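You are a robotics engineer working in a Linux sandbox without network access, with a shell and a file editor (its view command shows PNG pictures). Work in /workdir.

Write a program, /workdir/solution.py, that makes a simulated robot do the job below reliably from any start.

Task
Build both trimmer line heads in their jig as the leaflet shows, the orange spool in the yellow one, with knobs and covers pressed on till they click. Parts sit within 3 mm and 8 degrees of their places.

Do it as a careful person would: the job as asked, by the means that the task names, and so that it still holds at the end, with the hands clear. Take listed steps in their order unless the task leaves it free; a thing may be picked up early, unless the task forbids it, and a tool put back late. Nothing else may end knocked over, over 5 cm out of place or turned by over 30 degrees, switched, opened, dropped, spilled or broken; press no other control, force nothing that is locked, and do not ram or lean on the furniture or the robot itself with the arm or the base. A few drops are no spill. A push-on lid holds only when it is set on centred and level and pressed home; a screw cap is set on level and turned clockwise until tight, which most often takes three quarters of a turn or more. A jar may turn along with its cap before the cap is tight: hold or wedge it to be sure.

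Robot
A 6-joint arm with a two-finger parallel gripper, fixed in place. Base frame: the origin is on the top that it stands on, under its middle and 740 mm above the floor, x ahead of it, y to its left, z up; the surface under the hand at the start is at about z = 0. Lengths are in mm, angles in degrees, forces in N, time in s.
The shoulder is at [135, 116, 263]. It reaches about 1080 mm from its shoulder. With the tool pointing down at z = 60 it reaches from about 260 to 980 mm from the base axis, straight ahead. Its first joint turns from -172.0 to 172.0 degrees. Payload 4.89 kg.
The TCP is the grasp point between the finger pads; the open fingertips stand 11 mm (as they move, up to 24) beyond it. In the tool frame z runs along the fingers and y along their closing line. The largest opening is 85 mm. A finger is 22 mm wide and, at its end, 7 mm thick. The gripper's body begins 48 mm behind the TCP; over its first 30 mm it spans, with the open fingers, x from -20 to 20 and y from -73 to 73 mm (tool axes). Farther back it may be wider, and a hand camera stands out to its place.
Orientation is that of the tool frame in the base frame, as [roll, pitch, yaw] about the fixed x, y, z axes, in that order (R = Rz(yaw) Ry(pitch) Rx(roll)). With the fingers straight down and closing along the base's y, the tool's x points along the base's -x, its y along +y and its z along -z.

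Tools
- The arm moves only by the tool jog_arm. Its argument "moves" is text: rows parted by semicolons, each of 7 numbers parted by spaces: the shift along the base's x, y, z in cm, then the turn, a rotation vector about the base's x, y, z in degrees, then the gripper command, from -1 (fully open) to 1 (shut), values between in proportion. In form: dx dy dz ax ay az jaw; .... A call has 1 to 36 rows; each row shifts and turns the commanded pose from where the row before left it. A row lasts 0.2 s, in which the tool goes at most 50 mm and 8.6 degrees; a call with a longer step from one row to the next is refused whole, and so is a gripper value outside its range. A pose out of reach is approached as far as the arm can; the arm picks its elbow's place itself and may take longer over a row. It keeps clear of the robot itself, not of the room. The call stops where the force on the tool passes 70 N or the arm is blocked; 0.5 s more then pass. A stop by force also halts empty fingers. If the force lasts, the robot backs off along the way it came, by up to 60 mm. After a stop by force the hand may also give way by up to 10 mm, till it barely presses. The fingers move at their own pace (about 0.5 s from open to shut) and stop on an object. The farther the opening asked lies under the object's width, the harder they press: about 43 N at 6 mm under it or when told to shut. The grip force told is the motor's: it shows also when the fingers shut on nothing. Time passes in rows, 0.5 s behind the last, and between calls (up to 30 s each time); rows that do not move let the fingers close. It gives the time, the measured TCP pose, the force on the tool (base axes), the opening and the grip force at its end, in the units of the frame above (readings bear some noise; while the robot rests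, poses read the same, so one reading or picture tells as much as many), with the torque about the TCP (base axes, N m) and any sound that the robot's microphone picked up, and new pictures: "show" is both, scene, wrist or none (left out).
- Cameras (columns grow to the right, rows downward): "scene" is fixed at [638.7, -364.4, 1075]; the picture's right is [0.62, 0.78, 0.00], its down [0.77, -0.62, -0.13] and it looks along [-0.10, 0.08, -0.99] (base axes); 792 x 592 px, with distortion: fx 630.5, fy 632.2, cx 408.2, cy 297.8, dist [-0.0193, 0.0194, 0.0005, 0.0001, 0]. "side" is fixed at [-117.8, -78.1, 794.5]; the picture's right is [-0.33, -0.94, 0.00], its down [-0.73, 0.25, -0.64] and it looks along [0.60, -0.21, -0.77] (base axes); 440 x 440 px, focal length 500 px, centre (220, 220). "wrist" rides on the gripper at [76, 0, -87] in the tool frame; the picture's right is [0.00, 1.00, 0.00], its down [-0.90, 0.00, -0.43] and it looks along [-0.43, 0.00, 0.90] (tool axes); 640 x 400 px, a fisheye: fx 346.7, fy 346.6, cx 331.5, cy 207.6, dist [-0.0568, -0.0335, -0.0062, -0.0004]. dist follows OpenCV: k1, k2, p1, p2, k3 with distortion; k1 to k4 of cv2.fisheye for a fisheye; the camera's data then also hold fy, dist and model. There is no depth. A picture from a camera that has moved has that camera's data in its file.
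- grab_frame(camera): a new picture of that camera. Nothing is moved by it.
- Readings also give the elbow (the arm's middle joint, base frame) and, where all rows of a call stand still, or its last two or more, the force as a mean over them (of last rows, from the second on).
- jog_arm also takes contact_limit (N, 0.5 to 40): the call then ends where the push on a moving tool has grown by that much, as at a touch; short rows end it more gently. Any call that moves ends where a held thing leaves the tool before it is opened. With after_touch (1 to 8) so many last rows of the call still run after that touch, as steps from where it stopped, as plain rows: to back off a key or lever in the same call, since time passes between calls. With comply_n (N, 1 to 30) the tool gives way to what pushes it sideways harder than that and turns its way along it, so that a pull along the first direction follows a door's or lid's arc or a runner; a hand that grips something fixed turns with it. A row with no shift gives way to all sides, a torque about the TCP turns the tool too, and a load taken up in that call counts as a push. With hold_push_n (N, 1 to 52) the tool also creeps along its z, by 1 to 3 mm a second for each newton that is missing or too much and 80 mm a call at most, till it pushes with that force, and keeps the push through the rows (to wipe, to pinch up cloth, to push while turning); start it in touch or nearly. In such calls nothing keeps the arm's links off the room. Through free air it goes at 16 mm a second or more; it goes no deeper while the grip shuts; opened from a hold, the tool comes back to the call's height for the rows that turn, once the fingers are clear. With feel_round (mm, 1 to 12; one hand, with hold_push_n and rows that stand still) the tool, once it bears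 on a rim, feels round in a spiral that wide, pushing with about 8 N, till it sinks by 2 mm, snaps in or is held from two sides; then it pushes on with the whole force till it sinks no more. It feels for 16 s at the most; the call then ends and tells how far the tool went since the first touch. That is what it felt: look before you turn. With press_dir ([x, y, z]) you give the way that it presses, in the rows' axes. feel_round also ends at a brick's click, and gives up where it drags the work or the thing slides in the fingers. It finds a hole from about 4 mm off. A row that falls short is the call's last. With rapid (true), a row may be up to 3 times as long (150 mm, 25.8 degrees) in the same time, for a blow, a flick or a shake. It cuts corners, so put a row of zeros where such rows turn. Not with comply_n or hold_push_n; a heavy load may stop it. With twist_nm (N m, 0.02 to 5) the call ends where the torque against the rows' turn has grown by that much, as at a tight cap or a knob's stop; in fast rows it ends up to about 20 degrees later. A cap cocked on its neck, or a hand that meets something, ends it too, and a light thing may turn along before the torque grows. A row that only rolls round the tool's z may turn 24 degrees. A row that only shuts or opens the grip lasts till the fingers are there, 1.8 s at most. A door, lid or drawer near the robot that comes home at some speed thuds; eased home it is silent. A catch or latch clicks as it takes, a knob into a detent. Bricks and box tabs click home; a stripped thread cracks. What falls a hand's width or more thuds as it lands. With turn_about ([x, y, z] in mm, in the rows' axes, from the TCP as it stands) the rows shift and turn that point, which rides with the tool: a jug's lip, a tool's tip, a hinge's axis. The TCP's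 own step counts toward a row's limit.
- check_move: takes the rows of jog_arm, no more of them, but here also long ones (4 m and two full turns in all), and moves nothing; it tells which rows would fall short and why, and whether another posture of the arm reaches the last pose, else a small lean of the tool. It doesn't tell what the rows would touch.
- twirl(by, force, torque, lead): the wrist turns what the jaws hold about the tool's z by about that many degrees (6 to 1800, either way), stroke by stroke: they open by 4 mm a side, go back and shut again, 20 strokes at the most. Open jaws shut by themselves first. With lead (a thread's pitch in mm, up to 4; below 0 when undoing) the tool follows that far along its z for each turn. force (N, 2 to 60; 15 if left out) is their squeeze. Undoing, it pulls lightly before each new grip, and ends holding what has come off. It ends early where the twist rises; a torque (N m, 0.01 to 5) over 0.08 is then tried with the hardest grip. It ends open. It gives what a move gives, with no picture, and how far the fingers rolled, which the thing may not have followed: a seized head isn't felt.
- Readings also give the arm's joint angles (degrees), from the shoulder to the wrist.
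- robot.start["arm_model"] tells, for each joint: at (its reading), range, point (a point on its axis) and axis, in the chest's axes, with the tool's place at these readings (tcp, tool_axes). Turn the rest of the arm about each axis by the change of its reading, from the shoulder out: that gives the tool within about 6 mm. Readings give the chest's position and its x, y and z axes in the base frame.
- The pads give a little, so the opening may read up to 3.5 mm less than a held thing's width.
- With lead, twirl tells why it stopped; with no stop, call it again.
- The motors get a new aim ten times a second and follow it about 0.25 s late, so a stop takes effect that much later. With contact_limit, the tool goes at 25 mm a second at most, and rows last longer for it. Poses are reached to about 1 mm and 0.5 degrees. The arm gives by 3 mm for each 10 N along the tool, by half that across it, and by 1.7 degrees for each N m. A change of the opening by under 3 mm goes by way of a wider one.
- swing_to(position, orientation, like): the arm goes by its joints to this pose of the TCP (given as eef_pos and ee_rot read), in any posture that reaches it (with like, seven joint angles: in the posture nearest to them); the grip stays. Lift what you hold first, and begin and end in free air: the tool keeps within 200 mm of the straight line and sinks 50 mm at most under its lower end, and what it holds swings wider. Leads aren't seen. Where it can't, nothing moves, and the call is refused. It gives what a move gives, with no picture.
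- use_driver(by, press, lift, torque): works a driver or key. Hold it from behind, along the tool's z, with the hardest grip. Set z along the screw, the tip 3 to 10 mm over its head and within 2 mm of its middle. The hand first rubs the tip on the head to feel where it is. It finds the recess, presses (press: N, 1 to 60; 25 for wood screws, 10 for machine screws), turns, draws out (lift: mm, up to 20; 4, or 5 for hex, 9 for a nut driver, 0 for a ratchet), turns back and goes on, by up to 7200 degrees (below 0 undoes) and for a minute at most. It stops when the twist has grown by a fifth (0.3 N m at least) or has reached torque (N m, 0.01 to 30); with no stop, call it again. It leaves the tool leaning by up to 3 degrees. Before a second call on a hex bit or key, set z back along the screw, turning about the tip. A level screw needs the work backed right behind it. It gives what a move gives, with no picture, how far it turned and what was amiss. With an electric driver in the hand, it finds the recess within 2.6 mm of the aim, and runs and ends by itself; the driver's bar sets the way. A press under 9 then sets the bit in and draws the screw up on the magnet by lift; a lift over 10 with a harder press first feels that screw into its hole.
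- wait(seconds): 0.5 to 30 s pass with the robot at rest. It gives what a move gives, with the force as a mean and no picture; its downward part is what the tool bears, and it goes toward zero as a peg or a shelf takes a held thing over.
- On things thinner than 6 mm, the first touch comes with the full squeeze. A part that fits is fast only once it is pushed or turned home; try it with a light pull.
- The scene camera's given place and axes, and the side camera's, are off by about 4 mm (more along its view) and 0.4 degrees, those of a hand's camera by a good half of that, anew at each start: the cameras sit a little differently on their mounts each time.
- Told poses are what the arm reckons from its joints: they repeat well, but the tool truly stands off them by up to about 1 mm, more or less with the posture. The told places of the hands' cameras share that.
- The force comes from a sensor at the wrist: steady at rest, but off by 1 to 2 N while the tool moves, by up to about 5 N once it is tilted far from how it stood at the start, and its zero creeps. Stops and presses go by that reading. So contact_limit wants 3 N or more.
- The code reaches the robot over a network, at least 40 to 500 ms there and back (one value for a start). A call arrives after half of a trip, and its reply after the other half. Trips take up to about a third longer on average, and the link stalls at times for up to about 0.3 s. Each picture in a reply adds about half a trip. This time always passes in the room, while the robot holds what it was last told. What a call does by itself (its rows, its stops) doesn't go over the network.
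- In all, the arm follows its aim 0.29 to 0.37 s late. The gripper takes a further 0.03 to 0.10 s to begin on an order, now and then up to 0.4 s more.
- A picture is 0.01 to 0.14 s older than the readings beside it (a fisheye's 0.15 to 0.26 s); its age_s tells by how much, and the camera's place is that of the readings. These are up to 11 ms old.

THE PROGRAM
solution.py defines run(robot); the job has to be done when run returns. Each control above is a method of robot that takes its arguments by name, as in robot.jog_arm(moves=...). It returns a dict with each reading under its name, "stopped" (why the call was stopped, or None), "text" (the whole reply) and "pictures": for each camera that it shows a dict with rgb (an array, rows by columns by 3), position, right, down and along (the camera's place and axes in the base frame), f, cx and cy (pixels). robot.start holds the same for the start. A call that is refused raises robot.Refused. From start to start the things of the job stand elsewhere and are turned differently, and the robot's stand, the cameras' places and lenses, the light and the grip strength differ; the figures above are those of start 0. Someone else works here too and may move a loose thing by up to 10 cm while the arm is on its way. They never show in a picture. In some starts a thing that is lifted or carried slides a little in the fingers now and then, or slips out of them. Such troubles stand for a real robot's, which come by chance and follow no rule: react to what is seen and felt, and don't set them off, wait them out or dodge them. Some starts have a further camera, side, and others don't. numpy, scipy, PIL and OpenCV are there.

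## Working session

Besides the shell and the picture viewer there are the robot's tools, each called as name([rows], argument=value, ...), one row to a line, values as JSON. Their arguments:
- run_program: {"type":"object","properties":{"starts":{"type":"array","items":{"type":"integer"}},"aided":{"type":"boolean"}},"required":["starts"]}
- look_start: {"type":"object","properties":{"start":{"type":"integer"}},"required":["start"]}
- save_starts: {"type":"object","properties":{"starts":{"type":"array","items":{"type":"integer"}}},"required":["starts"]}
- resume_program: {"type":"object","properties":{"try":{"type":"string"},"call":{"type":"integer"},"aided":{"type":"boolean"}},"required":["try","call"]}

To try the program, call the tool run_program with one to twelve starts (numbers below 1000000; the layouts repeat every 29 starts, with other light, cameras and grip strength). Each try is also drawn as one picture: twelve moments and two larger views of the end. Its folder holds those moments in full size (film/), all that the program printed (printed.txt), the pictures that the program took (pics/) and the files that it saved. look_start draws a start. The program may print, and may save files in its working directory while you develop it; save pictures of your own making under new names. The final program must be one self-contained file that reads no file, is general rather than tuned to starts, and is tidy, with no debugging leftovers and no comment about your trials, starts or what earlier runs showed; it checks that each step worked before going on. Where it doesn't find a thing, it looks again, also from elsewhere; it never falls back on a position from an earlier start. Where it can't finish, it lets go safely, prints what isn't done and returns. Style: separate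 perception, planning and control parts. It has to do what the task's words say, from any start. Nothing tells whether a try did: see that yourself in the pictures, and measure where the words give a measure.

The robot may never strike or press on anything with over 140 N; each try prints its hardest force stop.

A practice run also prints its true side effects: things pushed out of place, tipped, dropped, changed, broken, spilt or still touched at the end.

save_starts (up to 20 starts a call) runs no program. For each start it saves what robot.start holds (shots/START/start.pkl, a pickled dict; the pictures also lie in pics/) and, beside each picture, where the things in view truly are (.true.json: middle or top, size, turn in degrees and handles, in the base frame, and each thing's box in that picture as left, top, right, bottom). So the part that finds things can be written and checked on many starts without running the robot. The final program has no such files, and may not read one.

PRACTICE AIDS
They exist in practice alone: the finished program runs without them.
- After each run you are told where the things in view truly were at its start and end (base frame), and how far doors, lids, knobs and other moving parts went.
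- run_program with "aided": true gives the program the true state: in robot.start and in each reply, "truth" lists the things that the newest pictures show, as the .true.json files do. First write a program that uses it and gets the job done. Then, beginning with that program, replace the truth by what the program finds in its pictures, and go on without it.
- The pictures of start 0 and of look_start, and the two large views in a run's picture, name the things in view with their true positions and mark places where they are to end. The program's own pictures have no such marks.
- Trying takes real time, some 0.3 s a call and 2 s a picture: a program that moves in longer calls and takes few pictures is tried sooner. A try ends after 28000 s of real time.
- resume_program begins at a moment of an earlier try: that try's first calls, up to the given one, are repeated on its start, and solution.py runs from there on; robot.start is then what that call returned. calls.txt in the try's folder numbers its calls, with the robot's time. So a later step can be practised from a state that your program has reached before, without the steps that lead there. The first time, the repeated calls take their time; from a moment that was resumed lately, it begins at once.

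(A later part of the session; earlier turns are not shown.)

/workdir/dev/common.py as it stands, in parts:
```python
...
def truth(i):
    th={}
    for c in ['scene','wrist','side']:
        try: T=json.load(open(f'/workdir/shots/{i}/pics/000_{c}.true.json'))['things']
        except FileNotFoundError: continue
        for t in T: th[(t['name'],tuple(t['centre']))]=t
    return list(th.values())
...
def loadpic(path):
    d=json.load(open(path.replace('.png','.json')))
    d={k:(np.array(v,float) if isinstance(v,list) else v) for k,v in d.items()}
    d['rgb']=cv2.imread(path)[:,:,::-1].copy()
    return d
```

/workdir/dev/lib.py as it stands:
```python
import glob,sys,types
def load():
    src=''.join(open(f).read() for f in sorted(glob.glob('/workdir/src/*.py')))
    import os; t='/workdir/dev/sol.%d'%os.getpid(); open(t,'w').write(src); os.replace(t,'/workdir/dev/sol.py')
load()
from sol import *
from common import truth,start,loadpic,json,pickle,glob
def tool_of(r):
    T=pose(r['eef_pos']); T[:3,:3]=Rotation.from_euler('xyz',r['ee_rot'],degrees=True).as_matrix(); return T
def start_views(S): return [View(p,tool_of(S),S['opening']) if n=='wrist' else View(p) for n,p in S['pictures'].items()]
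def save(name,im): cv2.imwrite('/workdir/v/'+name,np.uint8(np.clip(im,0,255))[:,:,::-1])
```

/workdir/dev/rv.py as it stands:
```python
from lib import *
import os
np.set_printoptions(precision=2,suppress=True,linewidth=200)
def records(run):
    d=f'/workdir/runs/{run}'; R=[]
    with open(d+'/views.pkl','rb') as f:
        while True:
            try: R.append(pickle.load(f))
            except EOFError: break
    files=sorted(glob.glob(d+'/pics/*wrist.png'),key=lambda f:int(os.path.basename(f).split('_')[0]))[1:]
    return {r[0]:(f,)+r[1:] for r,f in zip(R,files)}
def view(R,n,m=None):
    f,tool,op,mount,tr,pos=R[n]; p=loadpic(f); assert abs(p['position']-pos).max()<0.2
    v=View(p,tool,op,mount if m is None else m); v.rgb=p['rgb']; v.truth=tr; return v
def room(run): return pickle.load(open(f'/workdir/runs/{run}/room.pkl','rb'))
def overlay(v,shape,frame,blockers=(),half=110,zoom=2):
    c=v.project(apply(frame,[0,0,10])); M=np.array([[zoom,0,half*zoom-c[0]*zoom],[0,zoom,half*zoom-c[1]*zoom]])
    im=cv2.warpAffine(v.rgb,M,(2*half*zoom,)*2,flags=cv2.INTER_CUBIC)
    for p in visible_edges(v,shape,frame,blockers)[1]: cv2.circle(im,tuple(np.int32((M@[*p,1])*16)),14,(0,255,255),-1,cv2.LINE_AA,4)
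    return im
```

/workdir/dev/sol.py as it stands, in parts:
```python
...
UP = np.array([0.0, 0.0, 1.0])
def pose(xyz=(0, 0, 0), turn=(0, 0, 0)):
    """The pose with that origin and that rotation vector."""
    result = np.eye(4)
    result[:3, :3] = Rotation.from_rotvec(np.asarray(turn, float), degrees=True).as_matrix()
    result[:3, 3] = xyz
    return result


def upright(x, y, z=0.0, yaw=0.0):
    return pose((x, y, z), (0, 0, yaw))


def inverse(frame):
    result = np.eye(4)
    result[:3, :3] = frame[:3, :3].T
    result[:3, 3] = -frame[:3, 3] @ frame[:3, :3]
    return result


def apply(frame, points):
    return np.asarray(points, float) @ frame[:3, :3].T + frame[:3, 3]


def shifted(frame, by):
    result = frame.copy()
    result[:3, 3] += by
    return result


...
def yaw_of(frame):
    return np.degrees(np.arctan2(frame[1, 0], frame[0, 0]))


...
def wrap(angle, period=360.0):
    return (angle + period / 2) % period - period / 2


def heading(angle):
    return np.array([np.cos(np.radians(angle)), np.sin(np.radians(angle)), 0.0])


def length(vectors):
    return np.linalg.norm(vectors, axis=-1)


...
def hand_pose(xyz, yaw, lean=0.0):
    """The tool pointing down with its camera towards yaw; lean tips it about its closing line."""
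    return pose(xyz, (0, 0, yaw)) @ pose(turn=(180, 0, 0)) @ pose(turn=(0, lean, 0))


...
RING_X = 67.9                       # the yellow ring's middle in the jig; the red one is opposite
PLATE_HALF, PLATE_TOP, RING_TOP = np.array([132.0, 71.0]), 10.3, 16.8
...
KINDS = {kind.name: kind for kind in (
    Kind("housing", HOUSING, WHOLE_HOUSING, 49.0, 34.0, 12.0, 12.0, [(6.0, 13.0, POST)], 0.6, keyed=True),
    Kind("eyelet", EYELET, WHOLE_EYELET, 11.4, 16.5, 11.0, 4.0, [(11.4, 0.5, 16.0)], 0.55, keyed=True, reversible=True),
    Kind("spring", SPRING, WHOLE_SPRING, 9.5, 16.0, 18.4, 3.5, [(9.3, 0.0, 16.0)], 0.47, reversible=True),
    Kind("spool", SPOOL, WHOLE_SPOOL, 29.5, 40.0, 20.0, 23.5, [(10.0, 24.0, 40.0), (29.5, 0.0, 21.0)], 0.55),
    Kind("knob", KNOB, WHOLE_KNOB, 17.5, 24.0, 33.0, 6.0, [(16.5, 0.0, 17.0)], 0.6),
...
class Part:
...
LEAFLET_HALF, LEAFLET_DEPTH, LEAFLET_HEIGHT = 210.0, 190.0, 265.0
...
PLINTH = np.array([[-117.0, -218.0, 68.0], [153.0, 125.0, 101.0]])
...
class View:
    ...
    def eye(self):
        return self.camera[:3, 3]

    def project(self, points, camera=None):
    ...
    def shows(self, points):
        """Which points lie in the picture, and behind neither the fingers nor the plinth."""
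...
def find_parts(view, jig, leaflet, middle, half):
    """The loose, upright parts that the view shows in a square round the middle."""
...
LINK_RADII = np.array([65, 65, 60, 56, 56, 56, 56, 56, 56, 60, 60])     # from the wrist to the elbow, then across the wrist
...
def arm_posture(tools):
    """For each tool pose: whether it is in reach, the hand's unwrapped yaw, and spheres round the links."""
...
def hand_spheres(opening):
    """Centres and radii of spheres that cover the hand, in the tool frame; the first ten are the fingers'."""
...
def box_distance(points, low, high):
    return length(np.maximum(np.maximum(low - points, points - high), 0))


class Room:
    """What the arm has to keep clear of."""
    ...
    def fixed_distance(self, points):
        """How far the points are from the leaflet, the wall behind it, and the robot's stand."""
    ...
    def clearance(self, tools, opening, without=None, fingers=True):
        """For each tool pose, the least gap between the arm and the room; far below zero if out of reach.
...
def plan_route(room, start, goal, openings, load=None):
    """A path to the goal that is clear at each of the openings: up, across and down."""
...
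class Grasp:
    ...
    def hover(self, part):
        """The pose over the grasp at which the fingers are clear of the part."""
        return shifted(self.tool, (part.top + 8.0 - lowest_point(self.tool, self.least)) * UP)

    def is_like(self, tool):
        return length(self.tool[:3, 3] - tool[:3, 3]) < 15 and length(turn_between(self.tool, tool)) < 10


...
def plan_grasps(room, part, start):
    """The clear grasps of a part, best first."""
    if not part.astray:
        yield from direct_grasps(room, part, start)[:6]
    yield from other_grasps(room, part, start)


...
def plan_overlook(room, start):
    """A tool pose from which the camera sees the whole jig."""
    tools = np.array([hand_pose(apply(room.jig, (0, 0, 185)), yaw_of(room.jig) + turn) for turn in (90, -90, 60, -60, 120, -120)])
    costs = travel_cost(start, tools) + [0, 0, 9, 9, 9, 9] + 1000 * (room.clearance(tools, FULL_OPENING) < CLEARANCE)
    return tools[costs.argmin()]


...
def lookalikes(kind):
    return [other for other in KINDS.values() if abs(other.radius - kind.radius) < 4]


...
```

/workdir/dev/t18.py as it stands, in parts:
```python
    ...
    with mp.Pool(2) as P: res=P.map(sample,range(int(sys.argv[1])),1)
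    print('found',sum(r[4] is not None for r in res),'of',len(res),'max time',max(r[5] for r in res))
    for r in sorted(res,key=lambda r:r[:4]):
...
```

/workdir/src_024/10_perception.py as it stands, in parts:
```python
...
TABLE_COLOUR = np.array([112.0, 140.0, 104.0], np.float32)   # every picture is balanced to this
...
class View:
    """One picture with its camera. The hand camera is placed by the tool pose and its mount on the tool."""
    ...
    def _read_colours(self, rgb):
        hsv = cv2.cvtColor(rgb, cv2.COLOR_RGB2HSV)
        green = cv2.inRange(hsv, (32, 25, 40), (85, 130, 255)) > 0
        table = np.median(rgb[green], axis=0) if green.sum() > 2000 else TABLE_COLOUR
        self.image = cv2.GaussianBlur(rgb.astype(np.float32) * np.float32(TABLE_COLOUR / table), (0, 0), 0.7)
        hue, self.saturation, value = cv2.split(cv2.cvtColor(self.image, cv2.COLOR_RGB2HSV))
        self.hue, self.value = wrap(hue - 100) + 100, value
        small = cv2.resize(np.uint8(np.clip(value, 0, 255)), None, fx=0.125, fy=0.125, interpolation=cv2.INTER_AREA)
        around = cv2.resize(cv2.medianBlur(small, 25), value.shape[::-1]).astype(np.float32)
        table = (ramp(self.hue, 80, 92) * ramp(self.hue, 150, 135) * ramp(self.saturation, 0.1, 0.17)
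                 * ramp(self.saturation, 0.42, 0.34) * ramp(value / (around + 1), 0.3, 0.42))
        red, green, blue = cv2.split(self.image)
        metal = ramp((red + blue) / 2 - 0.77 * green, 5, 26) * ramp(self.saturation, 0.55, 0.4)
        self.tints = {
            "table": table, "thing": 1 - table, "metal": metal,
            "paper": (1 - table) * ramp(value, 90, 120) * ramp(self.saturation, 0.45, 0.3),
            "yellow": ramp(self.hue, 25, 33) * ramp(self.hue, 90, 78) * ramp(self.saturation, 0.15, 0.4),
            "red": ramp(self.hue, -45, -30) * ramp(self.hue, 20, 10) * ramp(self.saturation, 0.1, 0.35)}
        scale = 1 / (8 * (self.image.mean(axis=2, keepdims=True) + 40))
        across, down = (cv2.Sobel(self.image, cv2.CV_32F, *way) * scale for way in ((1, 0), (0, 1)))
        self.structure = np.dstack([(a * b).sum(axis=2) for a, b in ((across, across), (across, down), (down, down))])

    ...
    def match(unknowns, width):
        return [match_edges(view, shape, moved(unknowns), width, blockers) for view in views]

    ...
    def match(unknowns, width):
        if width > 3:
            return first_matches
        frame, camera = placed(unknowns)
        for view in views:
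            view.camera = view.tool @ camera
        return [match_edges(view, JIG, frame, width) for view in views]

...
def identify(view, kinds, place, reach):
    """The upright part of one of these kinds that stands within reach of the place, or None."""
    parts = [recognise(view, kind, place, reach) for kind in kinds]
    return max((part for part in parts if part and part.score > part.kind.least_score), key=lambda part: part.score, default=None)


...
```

View /workdir/v/a.png

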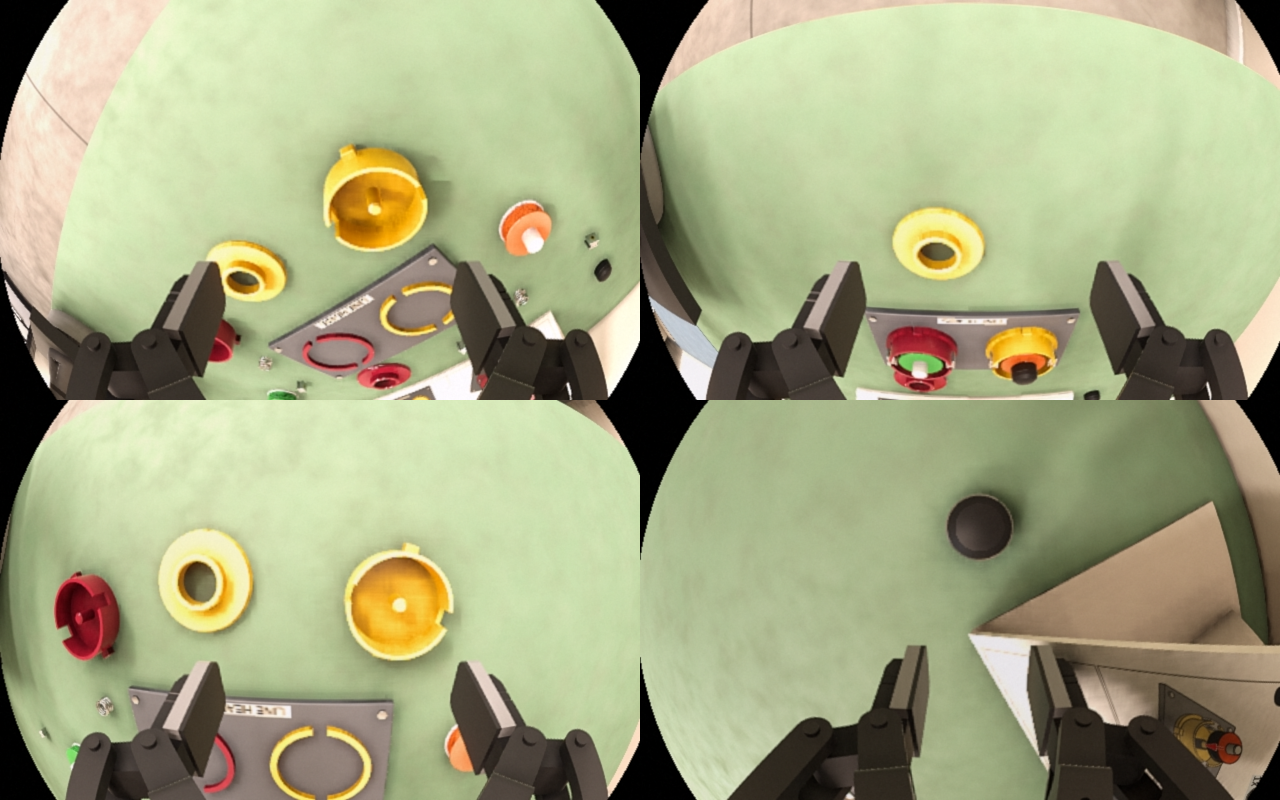

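```bash
cd /workdir && python3 - <<'E'
p='src/10_perception.py'; s=open(p).read()
old=s[s.index("        self.image = cv2.GaussianBlur(rgb.astype"):s.index("        self.hue, self.value = wrap(hue")]
new='''        smooth, gains = cv2.GaussianBlur(rgb.astype(np.float32), (0, 0), 0.7), np.float32(TABLE_COLOUR / table)
        self.image = smooth * gains
        burnt = smooth[..., :1] > max(222, 0.97 * np.percentile(smooth[..., 0], 99.7))      # clipping has taken the cast out
        hue, self.saturation, value = cv2.split(cv2.cvtColor(np.where(burnt, smooth * gains[1], self.image), cv2.COLOR_RGB2HSV))
'''
s=s.replace(old,new); open(p,'w').write(s)
E
cat src_024/*.py > dev/old024.py
cd dev && cat > t27.py <<'E'
# old against new recognition on the pictures from above
from rv import *
import old024 as O, sol, re, multiprocessing as mp
cv2.setNumThreads(1)
def one(run):
    R=records(run); out=[]; pic=0; name=''
    L=open(f'/workdir/runs/{run}/log.txt').read().split('\n')
    for i,l in enumerate(L):
        m=re.search(r"'pic': (\d+)",l); pic=int(m.group(1)) if m else pic
        m=re.match(r'===== (.*?) of the',l); name=m.group(1) if m else name
        if l.startswith('above'):
            nxt=next((k for k in L[i:] if k.startswith('above '+name)),None)
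            if not nxt: continue
            c=np.array(re.search(r'\[(.*?)\]',nxt).group(1).split(','),float)
            f,tool,op,mount,tr,pos=R[pic]; p=loadpic(f); res=[]
            for M in (O,sol):
                v=M.View(p,tool,op,mount); k=M.KINDS[name.split()[-1]]
                g=M.identify(v,M.lookalikes(k),c+[1.5,-1,0],12)
                res.append((str(g),round(g.score,2),g.pose[:2,3]) if g else ('None',0,c[:2]))
            out.append((run,pic,name,res))
    return out
if __name__=='__main__':
    runs=[d.split('/')[-1] for a in sys.argv[1:] for d in sorted(glob.glob(f'/workdir/runs/{a}*')) if os.path.exists(d+'/views.pkl')]
    with mp.Pool(2) as P: res=sum(P.map(one,runs,1),[])
    for run,pic,name,(a,b) in res:
        if a[0]!=b[0] or abs(a[1]-b[1])>0.03 or length(a[2]-b[2])>0.3: print(run,pic,name,a[:2],b[:2],round(length(a[2]-b[2]),1))
    for name in sorted({r[2] for r in res}):
        print(name,[np.percentile([r[3][i][1] for r in res if r[2]==name and r[3][i][1]],[0,10,50]) for i in (0,1)])
E
time python3 t27.py 024 020
```

```text
024_start110 107 yellow cover ('yellow cover', 0.73) ('yellow cover', 0.78) 0.0
024_start111 101 yellow cover ('yellow cover', 0.75) ('yellow cover', 0.78) 0.0
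024_start112 11 yellow housing ('yellow housing', 0.71) ('yellow housing', 0.75) 0.0
024_start113 13 yellow housing ('yellow housing', 0.74) ('yellow housing', 0.81) 0.0
024_start113 95 yellow cover ('yellow cover', 0.67) ('yellow cover', 0.79) 0.1
024_start114 15 yellow housing ('yellow housing', 0.79) ('yellow housing', 0.84) 0.0
024_start116 12 yellow housing ('yellow housing', 0.76) ('yellow housing', 0.83) 0.0
024_start117 26 yellow housing ('None', 0) ('yellow housing', 0.71) 0.2
024_start117 27 yellow housing ('None', 0) ('yellow housing', 0.74) 0.0
024_start47 101 yellow cover ('yellow cover', 0.63) ('yellow cover', 0.69) 0.0
020_start100 11 yellow housing ('yellow housing', 0.77) ('yellow housing', 0.8) 0.0
020_start106 13 yellow housing ('yellow housing', 0.66) ('yellow housing', 0.83) 0.0
020_start106 96 yellow cover ('yellow cover', 0.74) ('yellow cover', 0.78) 0.0
020_start107 93 yellow cover ('yellow cover', 0.75) ('yellow cover', 0.79) 0.1
020_start109 108 yellow cover ('yellow cover', 0.78) ('yellow cover', 0.81) 0.2
eyelet [array([0.64, 0.79, 0.85]), array([0.64, 0.79, 0.85])]
green spool [array([0.56, 0.61, 0.69]), array([0.56, 0.61, 0.69])]
knob [array([0.84, 0.85, 0.89]), array([0.84, 0.85, 0.89])]
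orange spool [array([0.73, 0.74, 0.81]), array([0.73, 0.74, 0.81])]
red cover [array([0.73, 0.76, 0.78]), array([0.73, 0.76, 0.78])]
red housing [array([0.77, 0.79, 0.81]), array([0.77, 0.79, 0.81])]
spring [array([0.55, 0.74, 0.83]), array([0.55, 0.74, 0.83])]
yellow cover [array([0.63, 0.7 , 0.76]), array([0.69, 0.73, 0.78])]
yellow housing [array([0.66, 0.73, 0.8 ]), array([0.71, 0.74, 0.82])]
real	1m13.002s
user	2m9.449s
sys	0m2.031s
```

```bash
cd /workdir/dev && cat > t28.py <<'E'
from rv import *
R=records('024_start117'); jig,leaf,_=room('024_start117')
for n in (11,12,14,15,17,18,20,21):
    v=view(R,n); g=identify(v,lookalikes(KINDS['housing']),np.array([682,-134,0.]),12); print(n,g,g and (round(g.score,2),g.pose[:2,3],round(yaw_of(g.pose),1)))
for n in (13,16,19,22,109):
    v=view(R,n); print(n,[(str(p),round(p.score,2),p.pose[:2,3].round().tolist()) for p in find_parts(v,jig,leaf,v.eye,1.2*v.eye[2])])
import re,collections
T=collections.defaultdict(list)
for f in sorted(glob.glob('/workdir/runs/02[04]*/log.txt')):
    L=open(f).read().split('\n')
    S=[(m.group(1),np.array(m.group(2).split(),float),float(m.group(3)),float(m.group(4))) for l in L for m in [re.match(r'  stock (.*?) \[(.*?)\] False (\S+) (\S+)',l)] if m]
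    for name,c,s,g in S:
        good=any(n==name and length(c-d)<6 and t>0.68 for n,d,t,_ in S) or any(n==name and length(c-d)<6 and h<0.62 and t>0.55 for n,d,t,h in S)
        T[name.split()[-1],good].append((s,g,f.split('/')[-2][9:]))
for k in sorted(T):
    a=np.array([t[:2] for t in T[k]]); print(k,len(a),np.percentile(a[:,0],[0,5,20,50]) if k[1] else sorted(T[k]))
E
python3 t28.py
```

```text
11 yellow housing (0.72, array([ 680.78, -135.18]), np.float64(164.7))
12 yellow housing (0.72, array([ 680.69, -135.06]), np.float64(164.8))
14 yellow housing (0.72, array([ 680.98, -135.31]), np.float64(164.6))
15 yellow housing (0.72, array([ 680.67, -135.1 ]), np.float64(164.7))
17 yellow housing (0.71, array([ 680.97, -134.99]), np.float64(164.7))
18 yellow housing (0.71, array([ 680.56, -135.05]), np.float64(164.6))
20 yellow housing (0.72, array([ 680.91, -135.16]), np.float64(164.7))
21 yellow housing (0.72, array([ 680.77, -135.27]), np.float64(164.7))
13 [('yellow housing', 0.7, [682.0, -134.0]), ('orange spool', 0.73, [775.0, -279.0])]
16 [('red housing', 0.76, [374.0, -149.0]), ('yellow housing', 0.74, [681.0, -135.0]), ('yellow cover', 0.66, [516.0, -118.0])]
19 [('yellow housing', 0.68, [681.0, -135.0]), ('yellow cover', 0.61, [516.0, -118.0]), ('red housing', 0.78, [374.0, -150.0])]
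22 [('yellow cover', 0.62, [516.0, -117.0]), ('orange spool', 0.76, [774.0, -280.0])]
109 [('yellow cover', 0.62, [515.0, -118.0])]
('cover', False) 1 [(0.59, 0.88, '113')]
('cover', True) 225 [0.58 0.64 0.72 0.77]
('eyelet', True) 363 [0.55 0.62 0.74 0.82]
('housing', False) 3 [(0.61, 0.86, '76'), (0.64, 0.75, '117'), (0.65, 1.39, '117')]
('housing', True) 148 [0.61 0.71 0.76 0.8 ]
('knob', True) 235 [0.68 0.75 0.79 0.84]
('spool', True) 230 [0.56 0.63 0.72 0.76]
('spring', False) 10 [(0.47, 1.32, '117'), (0.48, 0.91, '111'), (0.48, 0.96, '111'), (0.48, 1.02, '115'), (0.49, 1.02, '116'), (0.51, 0.8, '109'), (0.52, 0.59, '112'), (0.52, 0.9, '117'), (0.55, 0.57, '112'), (0.6, 0.64, '105')]
('spring', True) 180 [0.5  0.52 0.59 0.74]
```

```bash
cd /workdir/dev && cat > t29.py <<'E'
from rv import *
import sol
sol.note=lambda *a: None
jig,leaf,mount=room('024_start117')
R=Room(jig,leaf); part=Part(KINDS['knob'],'',upright(798.45,-539.82,yaw=-5.1)); R.loose=[part]
print('jig',jig[:3,3],yaw_of(jig),'leaf',leaf[:3,3],yaw_of(leaf),'knob in leaflet frame',apply(inverse(leaf),part.middle))
for lean in (0,-11,-22,-33,13,26,39,50):
  for yaw in range(0,360,15):
    turn=hand_pose((0,0,0),yaw,lean); t=shifted(turn,part.middle-10*turn[:3,2]+0*UP)
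    ok,_,links=arm_posture(t[None]); cc,r=hand_spheres(40); P=apply(t,cc); d=R.fixed_distance(P)-r
    if ok[0]: print(lean,yaw,'hand',d.min().round(),d.argmin(),'links',(R.fixed_distance(links)-LINK_RADII).min().round(),(R.fixed_distance(links)-LINK_RADII).argmin(),'table',(P[10:,2]-r[10:]).min().round())
E
python3 t29.py; ls ../runs/024_start117; cat ../runs/024_start117/calls.txt | sed -n '/64[3-6]\./p'
```

```text
jig [ 550.67 -298.94    0.  ] 0.11095557287252071 leaf [ 544.07 -508.9     0.  ] -179.97355163987308 knob in leaflet frame [-254.37   31.04   12.  ]
-11 60 hand -8.0 8 links 59.0 0 table 57.0
-11 75 hand -15.0 8 links 60.0 0 table 57.0
-11 90 hand -18.0 8 links 60.0 0 table 57.0
-11 105 hand -18.0 8 links 58.0 0 table 57.0
-11 120 hand -16.0 8 links 54.0 0 table 57.0
-11 135 hand -25.0 9 links 49.0 0 table 57.0
-11 150 hand -26.0 9 links 44.0 0 table 57.0
-11 165 hand -15.0 9 links 37.0 0 table 57.0
-11 180 hand -9.0 10 links 31.0 0 table 57.0
-11 195 hand -23.0 15 links 25.0 0 table 57.0
-11 210 hand -45.0 15 links 19.0 0 table 57.0
-11 225 hand -63.0 15 links 14.0 0 table 57.0
-22 60 hand -4.0 8 links 75.0 0 table 53.0
-22 75 hand -12.0 8 links 77.0 0 table 53.0
-22 90 hand -18.0 8 links 76.0 0 table 53.0
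-22 105 hand -19.0 8 links 71.0 0 table 53.0
-22 120 hand -18.0 8 links 64.0 0 table 53.0
-22 135 hand -20.0 9 links 54.0 0 table 53.0
-22 150 hand -31.0 9 links 43.0 0 table 53.0
-22 165 hand -28.0 9 links 32.0 0 table 53.0
-22 180 hand -17.0 10 links 20.0 0 table 53.0
-22 195 hand -40.0 15 links 8.0 0 table 53.0
-22 210 hand -64.0 15 links -2.0 0 table 53.0
-22 225 hand -85.0 15 links -12.0 0 table 53.0
-33 60 hand -2.0 8 links 86.0 0 table 29.0
-33 75 hand -10.0 8 links 87.0 0 table 29.0
-33 90 hand -18.0 8 links 84.0 0 table 29.0
-33 105 hand -20.0 8 links 76.0 0 table 29.0
-33 120 hand -20.0 8 links 65.0 0 table 29.0
-33 135 hand -18.0 8 links 51.0 0 table 29.0
-33 150 hand -29.0 9 links 35.0 0 table 29.0
-33 165 hand -40.0 9 links 19.0 0 table 29.0
-33 180 hand -29.0 9 links 3.0 0 table 29.0
-33 195 hand -57.0 15 links -12.0 0 table 29.0
-33 210 hand -84.0 15 links -27.0 0 table 29.0
-33 225 hand -96.0 15 links -40.0 0 table 29.0
13 0 hand -11.0 10 links 29.0 0 table 57.0
13 15 hand -14.0 10 links 22.0 0 table 57.0
13 30 hand -27.0 17 links 15.0 0 table 57.0
13 45 hand -39.0 17 links 10.0 0 table 57.0
13 240 hand -22.0 15 links 62.0 0 table 57.0
13 255 hand -15.0 3 links 64.0 0 table 57.0
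13 270 hand -18.0 3 links 63.0 0 table 57.0
13 285 hand -18.0 3 links 61.0 0 table 57.0
13 300 hand -16.0 3 links 57.0 0 table 57.0
13 330 hand -28.0 4 links 44.0 0 table 57.0
13 345 hand -18.0 4 links 37.0 0 table 57.0
26 0 hand -21.0 4 links 14.0 0 table 50.0
26 15 hand -27.0 17 links 1.0 0 table 50.0
26 30 hand -46.0 17 links -11.0 0 table 50.0
26 45 hand -62.0 17 links -22.0 0 table 50.0
26 240 hand -3.0 3 links 80.0 0 table 50.0
26 255 hand -12.0 3 links 82.0 0 table 50.0
26 270 hand -18.0 3 links 80.0 0 table 50.0
26 285 hand -19.0 3 links 74.0 0 table 50.0
26 300 hand -19.0 3 links 65.0 0 table 50.0
26 330 hand -30.0 4 links 41.0 0 table 50.0
26 345 hand -33.0 4 links 28.0 0 table 50.0
39 0 hand -35.0 4 links -9.0 0 table 38.0
39 15 hand -44.0 17 links -26.0 0 table 38.0
39 30 hand -66.0 17 links -41.0 0 table 38.0
39 45 hand -72.0 17 links -56.0 0 table 38.0
39 255 hand -9.0 3 links 89.0 0 table 38.0
39 270 hand -17.0 3 links 84.0 0 table 38.0
39 285 hand -21.0 3 links 75.0 0 table 38.0
39 300 hand -21.0 3 links 62.0 0 table 38.0
39 330 hand -29.0 4 links 28.0 0 table 38.0
39 345 hand -42.0 4 links 9.0 0 table 38.0
50 0 hand -45.0 4 links -36.0 0 table 16.0
50 15 hand -58.0 17 links -53.0 0 table 16.0
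50 30 hand -82.0 17 links -68.0 0 table 16.0
50 45 hand -103.0 14 links -86.0 0 table 16.0
50 255 hand -8.0 3 links 86.0 0 table 16.0
50 270 hand -16.0 3 links 78.0 0 table 16.0
50 285 hand -22.0 3 links 65.0 0 table 16.0
50 300 hand -23.0 3 links 49.0 0 table 16.0
50 330 hand -31.0 4 links 8.0 0 table 16.0
50 345 hand -46.0 4 links -15.0 0 table 16.0
calls.txt
film
film.png
kept.pkl
log.txt
pics
printed.txt
room.pkl
solution.py
views.pkl
360 644.2 s jog_arm
361 645.4 s jog_arm
```

```bash
cd /workdir/dev && cat common.py; ls ../shots | head -50; python3 -c "
from common import *
for t in truth(1): print(t)
"; cat t22.py; grep -h "^jig" ../runs/02[04]*/log.txt | cut -c1-200
```

```text
import json, pickle, glob, numpy as np, cv2
def truth(i):
    th={}
    for c in ['scene','wrist','side']:
        try: T=json.load(open(f'/workdir/shots/{i}/pics/000_{c}.true.json'))['things']
        except FileNotFoundError: continue
        for t in T: th[(t['name'],tuple(t['centre']))]=t
    return list(th.values())
def start(i): return pickle.load(open(f'/workdir/shots/{i}/start.pkl','rb'))
def loadpic(path):
    d=json.load(open(path.replace('.png','.json')))
    d={k:(np.array(v,float) if isinstance(v,list) else v) for k,v in d.items()}
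    d['rgb']=cv2.imread(path)[:,:,::-1].copy()
    return d
0
1
10
11
12
13
14
15
16
17
18
19
2
20
21
22
23
24
25
26
27
28
29
3
30
31
32
33
34
35
36
37
38
39
4
5
6
7
8
9
{'name': 'line eyelet', 'centre': [851.0, -398.0, 8.0], 'size': [11.0, 20.0, 16.0], 'yaw': 63.0, 'tilt': 0, 'foot_top_z': [0.0, 17.0], 'box': [105, 350, 120, 365]}
{'name': 'line eyelet', 'centre': [605.0, -443.0, 8.0], 'size': [11.0, 20.0, 16.0], 'yaw': 179.0, 'tilt': 0, 'foot_top_z': [0.0, 17.0], 'box': [162, 257, 173, 268]}
{'name': 'yellow housing', 'centre': [681.0, -136.0, 17.0], 'size': [84.0, 98.0, 34.0], 'yaw': -15.0, 'tilt': 0, 'foot_top_z': [0.0, 34.0], 'box': [266, 316, 315, 367]}
{'name': 'coil spring', 'centre': [722.0, -403.0, 8.0], 'size': [19.0, 18.0, 16.0], 'yaw': 22.0, 'tilt': 0, 'foot_top_z': [0.0, 16.0], 'box': [147, 300, 157, 313]}
{'name': 'orange line spool', 'centre': [774.0, -282.0, 20.0], 'size': [59.0, 59.0, 40.0], 'yaw': -83.0, 'tilt': 0, 'foot_top_z': [0.0, 40.0], 'box': [175, 333, 209, 368]}
{'name': 'line eyelet', 'centre': [162.0, -350.0, 8.0], 'size': [11.0, 20.0, 16.0], 'yaw': -65.0, 'tilt': 0, 'foot_top_z': [0.0, 17.0], 'box': [283, 168, 288, 177]}
{'name': 'line eyelet', 'centre': [346.0, -352.0, 8.0], 'size': [11.0, 20.0, 16.0], 'yaw': 152.0, 'tilt': 0, 'foot_top_z': [0.0, 17.0], 'box': [252, 204, 261, 214]}
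{'name': 'red housing', 'centre': [373.0, -151.0, 17.0], 'size': [84.0, 98.0, 34.0], 'yaw': -154.0, 'tilt': 0, 'foot_top_z': [0.0, 34.0], 'box': [311, 220, 356, 256]}
{'name': 'coil spring', 'centre': [369.0, -258.0, 8.0], 'size': [19.0, 18.0, 16.0], 'yaw': -71.0, 'tilt': 0, 'foot_top_z': [0.0, 16.0], 'box': [285, 221, 294, 231]}
{'name': 'green line spool', 'centre': [272.0, -370.0, 20.0], 'size': [59.0, 59.0, 40.0], 'yaw': 108.0, 'tilt': 0, 'foot_top_z': [0.0, 40.0], 'box': [251, 179, 274, 200]}
{'name': 'bump knob', 'centre': [861.0, -501.0, 12.0], 'size': [35.0, 35.0, 24.0], 'yaw': 47.0, 'tilt': 0, 'foot_top_z': [0.0, 24.0], 'box': [53, 328, 74, 350]}
{'name': 'yellow cover', 'centre': [516.0, -120.0, 10.0], 'size': [91.0, 91.0, 19.0], 'yaw': -128.0, 'tilt': 0, 'foot_top_z': [0.0, 19.0], 'box': [304, 272, 350, 307]}
{'name': 'bump knob', 'centre': [255.0, -540.0, 12.0], 'size': [35.0, 35.0, 24.0], 'yaw': 172.0, 'tilt': 0, 'foot_top_z': [0.0, 24.0], 'box': [201, 164, 214, 177]}
{'name': 'red cover', 'centre': [464.0, -429.0, 10.0], 'size': [91.0, 91.0, 19.0], 'yaw': 116.0, 'tilt': 0, 'foot_top_z': [0.0, 19.0], 'box': [186, 216, 225, 242]}
from rv import *
import sol,time
sol.note=lambda *a: None
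jig,leaf,mount=room('020_start105')
for name,xy in (('spring',(-143,-300)),('eyelet',(-123,-360)),('knob',(-143,-300)),('spool',(-143,-300)),('cover',(-130,-330)),('housing',(-130,-330)),('spring',(-160,-290)),('spring',(-110,-270))):
    R=Room(jig,leaf); part=Part(KINDS[name],'',upright(*xy,yaw=-27)); R.loose=[part,Part(KINDS['spool'],'',upright(147,-287)),Part(KINDS['knob'],'',upright(66,-441)),Part(KINDS['cover'],'',upright(17,-539))]
    start=plan_overlook(R,hand_pose((300,-450,200),180)); t0=time.time(); bad=[]; n=0
    for g in plan_grasps(R,part,start):
        if any(g.is_like(t) for t in bad): continue
        try: r=plan_route(R,start,g.hover(part),(g.opening,))
        except Trouble: bad.append(g.tool); continue
        d=length(arm_posture(np.array(r+[g.tool]))[2][:,:9,:2]-CAMERA_POST)
        print(name,xy,g.tool[:3,3].round(),round(yaw_of(g.tool)),round(np.degrees(np.arcsin(g.tool[2,0]))),g.release_lean,g.rights_it,'post',d[-1,[0,4,8]].round(),d.min().round(),'bad',len(bad),'%.1fs'%(time.time()-t0)); n+=1; bad.append(g.tool)
        if n>2: break
    if not n: print(name,xy,'none',len(bad),time.time()-t0)
jig [ 550.03 -299.91   -0.  ] 0.01 mount [ 75.05  -1.37 -88.43] leaflet [  41.78 -223.37    0.  ] 176.60
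jig [ 550.24 -300.37   -0.  ] 0.00 mount [ 76.33   0.12 -86.36] leaflet [  53.05 -224.7     0.  ] 177.70
jig [ 500.04 -249.74    0.  ] -0.02 mount [ 74.3   -0.66 -85.56] leaflet [  26.74 -214.71   -0.  ] 179.32
jig [ 550.44 -299.99   -0.  ] -0.01 mount [ 78.18  -0.59 -89.98] leaflet [ -28.25 -232.55   -0.  ] -179.33
jig [ 550.11 -299.69   -0.  ] 0.09 mount [ 74.29   1.38 -87.04] leaflet [ -22.26 -234.37    0.  ] -178.37
jig [ 212.29 -565.6     0.  ] -45.04 mount [ 75.03  -0.26 -85.88] leaflet [ -60.63 -219.08   -0.  ] 137.90
jig [ 550.24 -300.53    0.  ] 0.01 mount [ 76.03   1.28 -84.55] leaflet [  57.06 -210.69   -0.  ] 179.72
jig [ 549.76 -300.28   -0.  ] -0.03 mount [ 75.51  -2.34 -87.38] leaflet [  -2.97 -218.74    0.  ] 177.92
jig [ 550.2  -299.86    0.  ] 0.10 mount [ 72.72   0.08 -82.79] leaflet [ -32.23 -220.78    0.  ] -177.64
jig [ 550.38 -299.4     0.  ] 0.05 mount [ 73.82  -1.32 -82.96] leaflet [  -4.5  -209.74   -0.  ] 179.82
jig [ 550.29 -250.07    0.  ] 0.07 mount [ 73.73  -2.37 -85.28] leaflet [   4.29 -221.22   -0.  ] 177.76
jig [ 549.72 -300.23    0.  ] -0.04 mount [ 75.88   1.19 -81.15] leaflet [ -11.72 -223.72    0.  ] 179.01
jig [ 299.96 -349.88   -0.  ] 90.01 mount [ 77.74   0.4  -89.91] leaflet [ -70.96 -231.67   -0.  ] -88.45
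jig [ 550.43 -299.4    -0.  ] 0.00 mount [ 74.26   1.31 -88.11] leaflet [ -36.14 -225.95    0.  ] -178.06
jig [ 550.08 -299.98    0.  ] -0.04 mount [ 74.06   0.99 -84.28] leaflet [ -48.9  -223.74   -0.  ] 178.43
jig [ 500.01 -299.72   -0.  ] -0.01 mount [ 72.87  -0.9  -88.25] leaflet [ -10.83 -225.75   -0.  ] -179.02
jig [ 499.85 -250.05    0.  ] -0.02 mount [ 71.46   0.72 -83.22] leaflet [-118.35 -221.39   -0.  ] -176.96
jig [ 550.67 -298.94    0.  ] 0.11 mount [ 75.45  -2.94 -85.06] leaflet [  -7.01 -209.95    0.  ] -179.97
jig [ 212.05 -564.81    0.  ] -44.99 mount [ 72.11  -0.79 -81.8 ] leaflet [ -61.34 -219.5     0.  ] 138.20
jig [ 212.02 -565.97   -0.  ] -44.99 mount [ 76.42  -1.92 -89.86] leaflet [ -60.44 -219.26   -0.  ] 137.77
```

```bash
cd /workdir/dev && cat > t30.py <<'E'
# which parts were found elsewhere than at the start (first sighting from above, before any set-down or loss)
from rv import *
import re
NM={'line eyelet':'eyelet','coil spring':'spring','bump knob':'knob'}
def short(n): return NM.get(n,n.replace(' line',''))
for f in sorted(glob.glob('/workdir/runs/0[12]*/log.txt')):
    run=f.split('/')[-2]
    if not os.path.exists(f.replace('log.txt','room.pkl')) or run<'014': continue
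    n=int(run.split('start')[1])%29; T={(short(t['name']),tuple(t['centre'])) for k in (n,n+29) if k<40 for t in truth(k)}
    jig,leaf,_=room(run); clean=True
    for l in open(f):
        if l.startswith('PLACED'): clean=True
        if l.startswith('SETDOWN') or 'slipped' in l or 'hold of' in l or l.startswith('DROP'): clean=False
        m=re.match(r'above (.*?) \(array\(\[(.*?)\]',l)
        if m and clean:
            c=np.array(m.group(2).split(','),float); d=[(length(c[:2]-t[1][:2]),t[1]) for t in T if t[0]==m.group(1)]
            if d and min(d)[0]>6:
                o=min(length(c[:2]-t[1][:2])-KINDS[t[0].split()[-1]].radius for t in T if t[1]!=min(d)[1] and t[0].split()[-1] in KINDS)-KINDS[m.group(1).split()[-1]].radius
                print(run,m.group(1),c[:2].round(),'moved',round(min(d)[0]),'leaflet frame',apply(inverse(leaf),c)[:2].round(),'jig frame',apply(inverse(jig),c)[:2].round(),'gap to others',round(o),'r',round(length(c[:2]-[60,0])))
E
python3 t30.py
```

```text
014_start10 yellow housing [ 463. -308.] moved 58 leaflet frame [ -26. -368.] jig frame [-45. 140.] gap to others 61 r 507
014_start11 eyelet [ 279. -849.] moved 55 leaflet frame [ 362. -237.] jig frame [-399.   21.] gap to others 83 r 877
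014_start11 orange spool [ 276. -234.] moved 131 leaflet frame [-253. -235.] jig frame [216.  24.] gap to others -52 r 319
014_start11 green spool [ 396. -811.] moved 51 leaflet frame [ 325. -121.] jig frame [-361.  -96.] gap to others 81 r 878
014_start12 orange spool [ 325. -163.] moved 153 leaflet frame [-264. -214.] jig frame [287. -25.] gap to others 39 r 311
014_start13 eyelet [ 579. -419.] moved 260 leaflet frame [  18. -105.] jig frame [  29. -119.] gap to others 58 r 667
014_start16 knob [ 274. -372.] moved 77 leaflet frame [ 244. -163.] jig frame [-275.  -73.] gap to others 14 r 430
014_start17 orange spool [ 804. -282.] moved 8 leaflet frame [-271. -246.] jig frame [254.  18.] gap to others 75 r 795
014_start17 knob [ 742. -396.] moved 184 leaflet frame [-207. -134.] jig frame [192. -95.] gap to others 59 r 789
014_start19 yellow housing [ 770. -306.] moved 38 leaflet frame [-167. -206.] jig frame [220.  -6.] gap to others 10 r 773
014_start19 eyelet [ 575. -180.] moved 24 leaflet frame [  29. -332.] jig frame [ 25. 120.] gap to others 19 r 545
014_start19 eyelet [358. -59.] moved 27 leaflet frame [ 246. -451.] jig frame [-192.  240.] gap to others 147 r 304
014_start19 eyelet [ 454. -179.] moved 102 leaflet frame [ 149. -332.] jig frame [-96. 121.] gap to others 44 r 433
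014_start5 red housing [380.  -8.] moved 190 leaflet frame [  64. -413.] jig frame [-120.  192.] gap to others 32 r 320
014_start5 knob [ 285. -224.] moved 73 leaflet frame [ 175. -205.] jig frame [-215.  -24.] gap to others 9 r 317
014_start8 red housing [380. -82.] moved 89 leaflet frame [ 147. -388.] jig frame [-120.  168.] gap to others 110 r 331
014_start8 eyelet [ 187. -274.] moved 10 leaflet frame [ 343. -199.] jig frame [-313.  -24.] gap to others -12 r 302
014_start9 yellow housing [ 348. -138.] moved 90 leaflet frame [-256. -192.] jig frame [312. -49.] gap to others 55 r 320
014_start9 eyelet [ 179. -403.] moved 34 leaflet frame [  15. -351.] jig frame [ 47. 121.] gap to others 31 r 420
014_start9 knob [ 252. -235.] moved 71 leaflet frame [-155. -285.] jig frame [215.  48.] gap to others 120 r 303
015_start0 red housing [549. -10.] moved 198 leaflet frame [-191. -451.] jig frame [ 48. 240.] gap to others 28 r 489
015_start2 red housing [ 358. -108.] moved 144 leaflet frame [ 191. -417.] jig frame [-192.  192.] gap to others 44 r 317
015_start7 yellow housing [ -40. -441.] moved 100 leaflet frame [ -31. -515.] jig frame [ 59. 290.] gap to others 52 r 452
015_start7 yellow housing [  82. -501.] moved 40 leaflet frame [  24. -391.] jig frame [ -1. 168.] gap to others 38 r 501
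015_start7 red housing [  82. -788.] moved 151 leaflet frame [ 312. -381.] jig frame [-288.  168.] gap to others 34 r 789
018_start27 eyelet [ 183. -256.] moved 87 leaflet frame [ 323. -261.] jig frame [-367.   44.] gap to others 30 r 284
019_start35 green spool [448. -38.] moved 90 leaflet frame [  -0. -471.] jig frame [ -2. 262.] gap to others 62 r 390
019_start38 spring [411. -93.] moved 61 leaflet frame [-314. -117.] jig frame [ 357. -111.] gap to others 16 r 363
020_start101 orange spool [ 826. -241.] moved 77 leaflet frame [-211. -293.] jig frame [276.  60.] gap to others 14 r 803
020_start103 green spool [ 681. -148.] moved 92 leaflet frame [-163. -383.] jig frame [130. 152.] gap to others 7 r 638
020_start104 knob [ 498. -410.] moved 83 leaflet frame [  27. -125.] jig frame [ -53. -110.] gap to others 70 r 600
020_start107 green spool [ 304. -276.] moved 91 leaflet frame [ 251. -234.] jig frame [-246.   24.] gap to others -26 r 368
024_start112 eyelet [ 211. -765.] moved 72 leaflet frame [ 335. -330.] jig frame [-415.   89.] gap to others 31 r 780
024_start114 eyelet [ 384. -146.] moved 18 leaflet frame [ 127. -375.] jig frame [-166.  154.] gap to others 65 r 356
024_start116 orange spool [ 551. -113.] moved 81 leaflet frame [-188. -349.] jig frame [ 51. 137.] gap to others -15 r 504
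024_start117 knob [ 798. -540.] moved 74 leaflet frame [-254.   31.] jig frame [ 247. -241.] gap to others 122 r 915
024_start76 eyelet [ -56. -396.] moved 76 leaflet frame [ 241. -162.] jig frame [-309.  -69.] gap to others 101 r 413
```

```bash
cd /workdir/dev && cat > t31.py <<'E'
# coverage of the grasp planner for standing parts that somebody has moved
from rv import *
import sol,time,multiprocessing as mp
sol.note=lambda *a: None
cv2.setNumThreads(1)
ORDER=['housing','eyelet','spring','spool','knob','cover']
def layout(n):
    runs=[d for d in sorted(glob.glob('/workdir/runs/0*/room.pkl')) if int(d.split('/')[-2].split('start')[1])%29==n]
    if not runs: return None
    jig,leaf,_=pickle.load(open(runs[-1],'rb')); P={}
    for k in (n,n+29):
        if k<40:
            for t in truth(k):
                name=t['name'].split()[-1]
                if name in KINDS: P[tuple(t['centre'])]=Part(KINDS[name],'',upright(*t['centre'][:2],yaw=t['yaw']))
    return jig,leaf,list(P.values())
def leaf_gap(leaf,c):
    x,y,_=apply(inverse(leaf),c); return np.hypot(max(abs(x)-210,0),max(-y,0))
def case(seed):
    rng=np.random.default_rng(seed); L=layout(seed%29)
    if L is None: return None
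    jig,leaf,parts=L
    while True:
        part=parts[rng.integers(len(parts))]; c=part.pose[:3,3]+rng.uniform(50,100)*heading(rng.uniform(0,360)); r=part.kind.radius
        others=[p for p in parts if p is not part and ORDER.index(p.kind.name)>=ORDER.index(part.kind.name)]
        loc=apply(inverse(jig),c)
        gap=min([length(c[:2]-p.pose[:2,3])-p.kind.radius for p in others]+[box_distance(loc[:2],-PLATE_HALF,PLATE_HALF),leaf_gap(leaf,c),box_distance(c[:2],PLINTH[0,:2],PLINTH[1,:2]),(c-apply(leaf,(0,LEAFLET_DEPTH,0)))@jig[:3,1]])-r
        if gap>MINGAP and 280<length(c[:2]-[60,0])<950: break
    R=Room(jig,leaf); moved=Part(part.kind,'',upright(*c[:2],yaw=yaw_of(part.pose))); R.loose=others+[moved]
    if part.kind.name!='housing': R.placed=[Part(KINDS['housing'],'',jig@upright(x,0,PLATE_TOP)) for x in (RING_X,-RING_X)]
    return R,moved,gap
MINGAP=12
def sample(seed):
    C=case(seed)
    if C is None: return None
    R,moved,gap=C; c=moved.pose[:3,3]
    start=plan_overlook(R,hand_pose(apply(R.jig,(0,0,185)),yaw_of(R.jig)+90)); bad=[]; t0=time.time(); res=None
    for g in plan_grasps(R,moved,start):
        if any(g.is_like(t) for t in bad): continue
        try: plan_route(R,start,g.hover(moved),(g.opening,)); res=g; break
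        except Trouble: bad.append(g.tool)
    return seed,moved.kind.name,c[:2].round(),'leaf',apply(inverse(R.leaflet),c)[:2].round(),'jig',apply(inverse(R.jig),c)[:2].round(),'r',round(length(c[:2]-[60,0])),'gap',round(gap),len(bad),round(time.time()-t0),res and ('direct' if res.direct else 'other' if res.rights_it else 'topples')
if __name__=='__main__':
    seeds=range(int(sys.argv[1])) if len(sys.argv)==2 else map(int,sys.argv[1:])
    with mp.Pool(2) as P: res=[r for r in P.map(sample,seeds,4) if r]
    import collections; print(collections.Counter(r[-1] for r in res),'max time',max(r[-2] for r in res))
    for r in res:
        if r[-1] in (None,'topples') or len(sys.argv)>2: print(*r)
E
time python3 t31.py 1200
```

```text
Counter({'direct': 1055, 'other': 139, None: 4, 'topples': 2}) max time 4
105 spring [-203. -254.] leaf [ 446. -168.] jig [-514.  -73.] r 366 gap 84 0 0 None
204 knob [ 794. -562.] leaf [-250.   54.] jig [ 243. -264.] r 925 gap 23 0 1 None
629 knob [ 793. -590.] leaf [-249.   62.] jig [ 243. -290.] r 941 gap 21 0 0 None
731 eyelet [ 204. -596.] leaf [243.  88.] jig [-246. -296.] r 613 gap 22 0 1 topples
859 eyelet [ 165. -870.] leaf [-240.   41.] jig [ 181. -248.] r 876 gap 19 0 1 topples
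1149 spring [-183. -218.] leaf [ 456. -208.] jig [-525.  -33.] r 326 gap 57 0 0 None
real	2m13.983s
user	4m24.435s
sys	0m0.717s
```

```bash
cd /workdir/dev && python3 - <<'E'
from rv import *
names=set(t['name'] for k in range(40) for t in truth(k)); print(names)
import collections
G=collections.defaultdict(list)
for d in sorted(glob.glob('/workdir/runs/0*/room.pkl')):
    run=d.split('/')[-2]
    if run<'014': continue
    jig,leaf,_=pickle.load(open(d,'rb')); G[int(run.split('start')[1])%29].append([*leaf[:2,3],wrap(yaw_of(leaf)-yaw_of(jig)-180)])
for n in sorted(G):
    if len(G[n])>1: print(n,len(G[n]),np.ptp(np.array(G[n]),axis=0))
R=records('024_start117'); jig,leaf,_=room('024_start117'); ims=[]
for n in (104,105):
    v=view(R,n); im=v.rgb.copy()
    for s in (1,-1):
        for a,b in (((210*s,0,0),(210*s,190,0)),((210*s,0,0),(210*s,190,265)),((210*s,0,0),(0,0,0))):
            P=apply(leaf,np.linspace(a,b,30))
            for p in v.project(P)[v.shows(P)]: cv2.circle(im,tuple(np.int32(p*16)),16,(255,0,0),-1,cv2.LINE_AA,4)
    ims.append(im)
save('a.png',np.hstack(ims))
E
```

```text
{'bump knob', 'red cover', 'red housing', 'yellow housing', 'yellow cover', 'line eyelet', 'green line spool', 'orange line spool', 'line head leaflet', 'coil spring'}
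0 3 [0.11 1.33 0.33]
1 3 [2.92 0.51 0.46]
2 2 [5.87 2.52 0.48]
4 2 [0.26 0.07 0.03]
6 2 [1.85 1.36 0.32]
7 2 [0.99 5.88 0.05]
9 2 [0.56 4.72 2.78]
11 2 [1.36 2.96 0.47]
13 2 [1.2  1.17 0.02]
15 2 [0.01 1.67 0.29]
16 2 [1.63 0.19 0.02]
17 2 [9.78 0.19 0.25]
18 3 [0.93 1.64 0.43]
19 2 [4.78 0.25 0.06]
20 2 [8.39 0.8  0.21]
21 2 [1.66 1.1  0.09]
22 2 [10.24  1.48  0.25]
23 2 [2.73 0.61 0.09]
24 2 [1.1 0.2 0.4]
25 2 [0.55 0.3  0.05]
26 2 [1.47 0.54 0.34]
27 2 [0.11 0.81 0.43]
28 2 [0.99 1.72 0.14]
```

View /workdir/v/a.png

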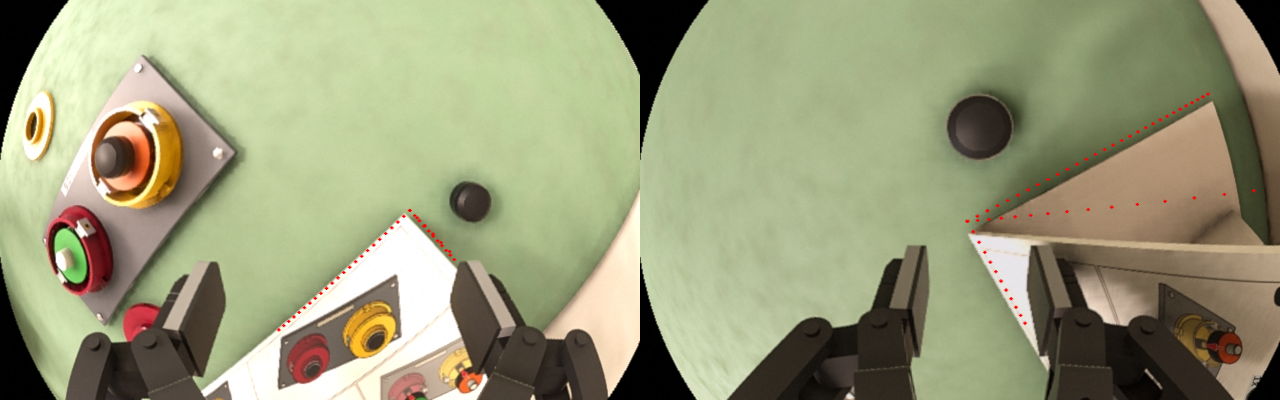

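```bash
cd /workdir/dev && cat > t32.py <<'E'
from t31 import *
def probe(seed):
    C=case(seed)
    if C is None: return None
    R,moved,gap=C; c=moved.pose[:3,3]
    start=plan_overlook(R,hand_pose(apply(R.jig,(0,0,185)),yaw_of(R.jig)+90)); bad=[]
    for g in plan_grasps(R,moved,start):
        if any(g.is_like(t) for t in bad): continue
        try: way=plan_route(R,start,g.hover(moved),(g.opening,))
        except Trouble: bad.append(g.tool); continue
        a=R.clearance(way,g.opening,fingers=False)
        load=Part(moved.kind,'',inverse(g.tool)@moved.pose); R.loose.remove(moved)
        try: back=plan_route(R,shifted(g.tool,12*UP),start,(g.most-3,),load); b=R.clearance(back,g.most-3,fingers=False)
        except Trouble: b=np.array([-999.])
        return seed,moved.kind.name,c[:2].round(),'leaf',apply(inverse(R.leaflet),c)[:2].round(),'r',round(length(c[:2]-[60,0])),g.direct,round(np.degrees(np.arcsin(g.tool[2,0]))),a[a<2].round(),b[b<2].round()
if __name__=='__main__':
    with mp.Pool(2) as P: res=[r for r in P.map(probe,range(int(sys.argv[1])),4) if r]
    bad=[r for r in res if len(r[-1])+len(r[-2])]; print(len(bad),'of',len(res))
    for r in bad: print(*r)
E
time python3 t32.py 900
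```

```text
8 of 897
17 knob [ 872. -414.] leaf [-347. -111.] r 911 False 0 [-100.] [-100.]
107 spool [ 272. -198.] leaf [ 286. -311.] r 291 False 0 [] [-2.]
165 spring [ 263. -199.] leaf [ 295. -309.] r 285 False 0 [-1.] [-1. -1.]
295 spring [ 959. -149.] leaf [-503. -231.] r 911 True 0 [] [-100.]
342 spring [ 229. -225.] leaf [ 335. -233.] r 282 False 0 [-2.] [-2. -3.]
405 spool [ 893. -363.] leaf [-407. -156.] r 909 True 0 [] [-100.]
437 spring [ 245. -220.] leaf [ 314. -302.] r 288 False 0 [] [2.]
618 housing [348.  33.] leaf [-440. -178.] r 290 False -11 [] [-0.]
real	1m47.432s
user	3m32.033s
sys	0m0.571s
```

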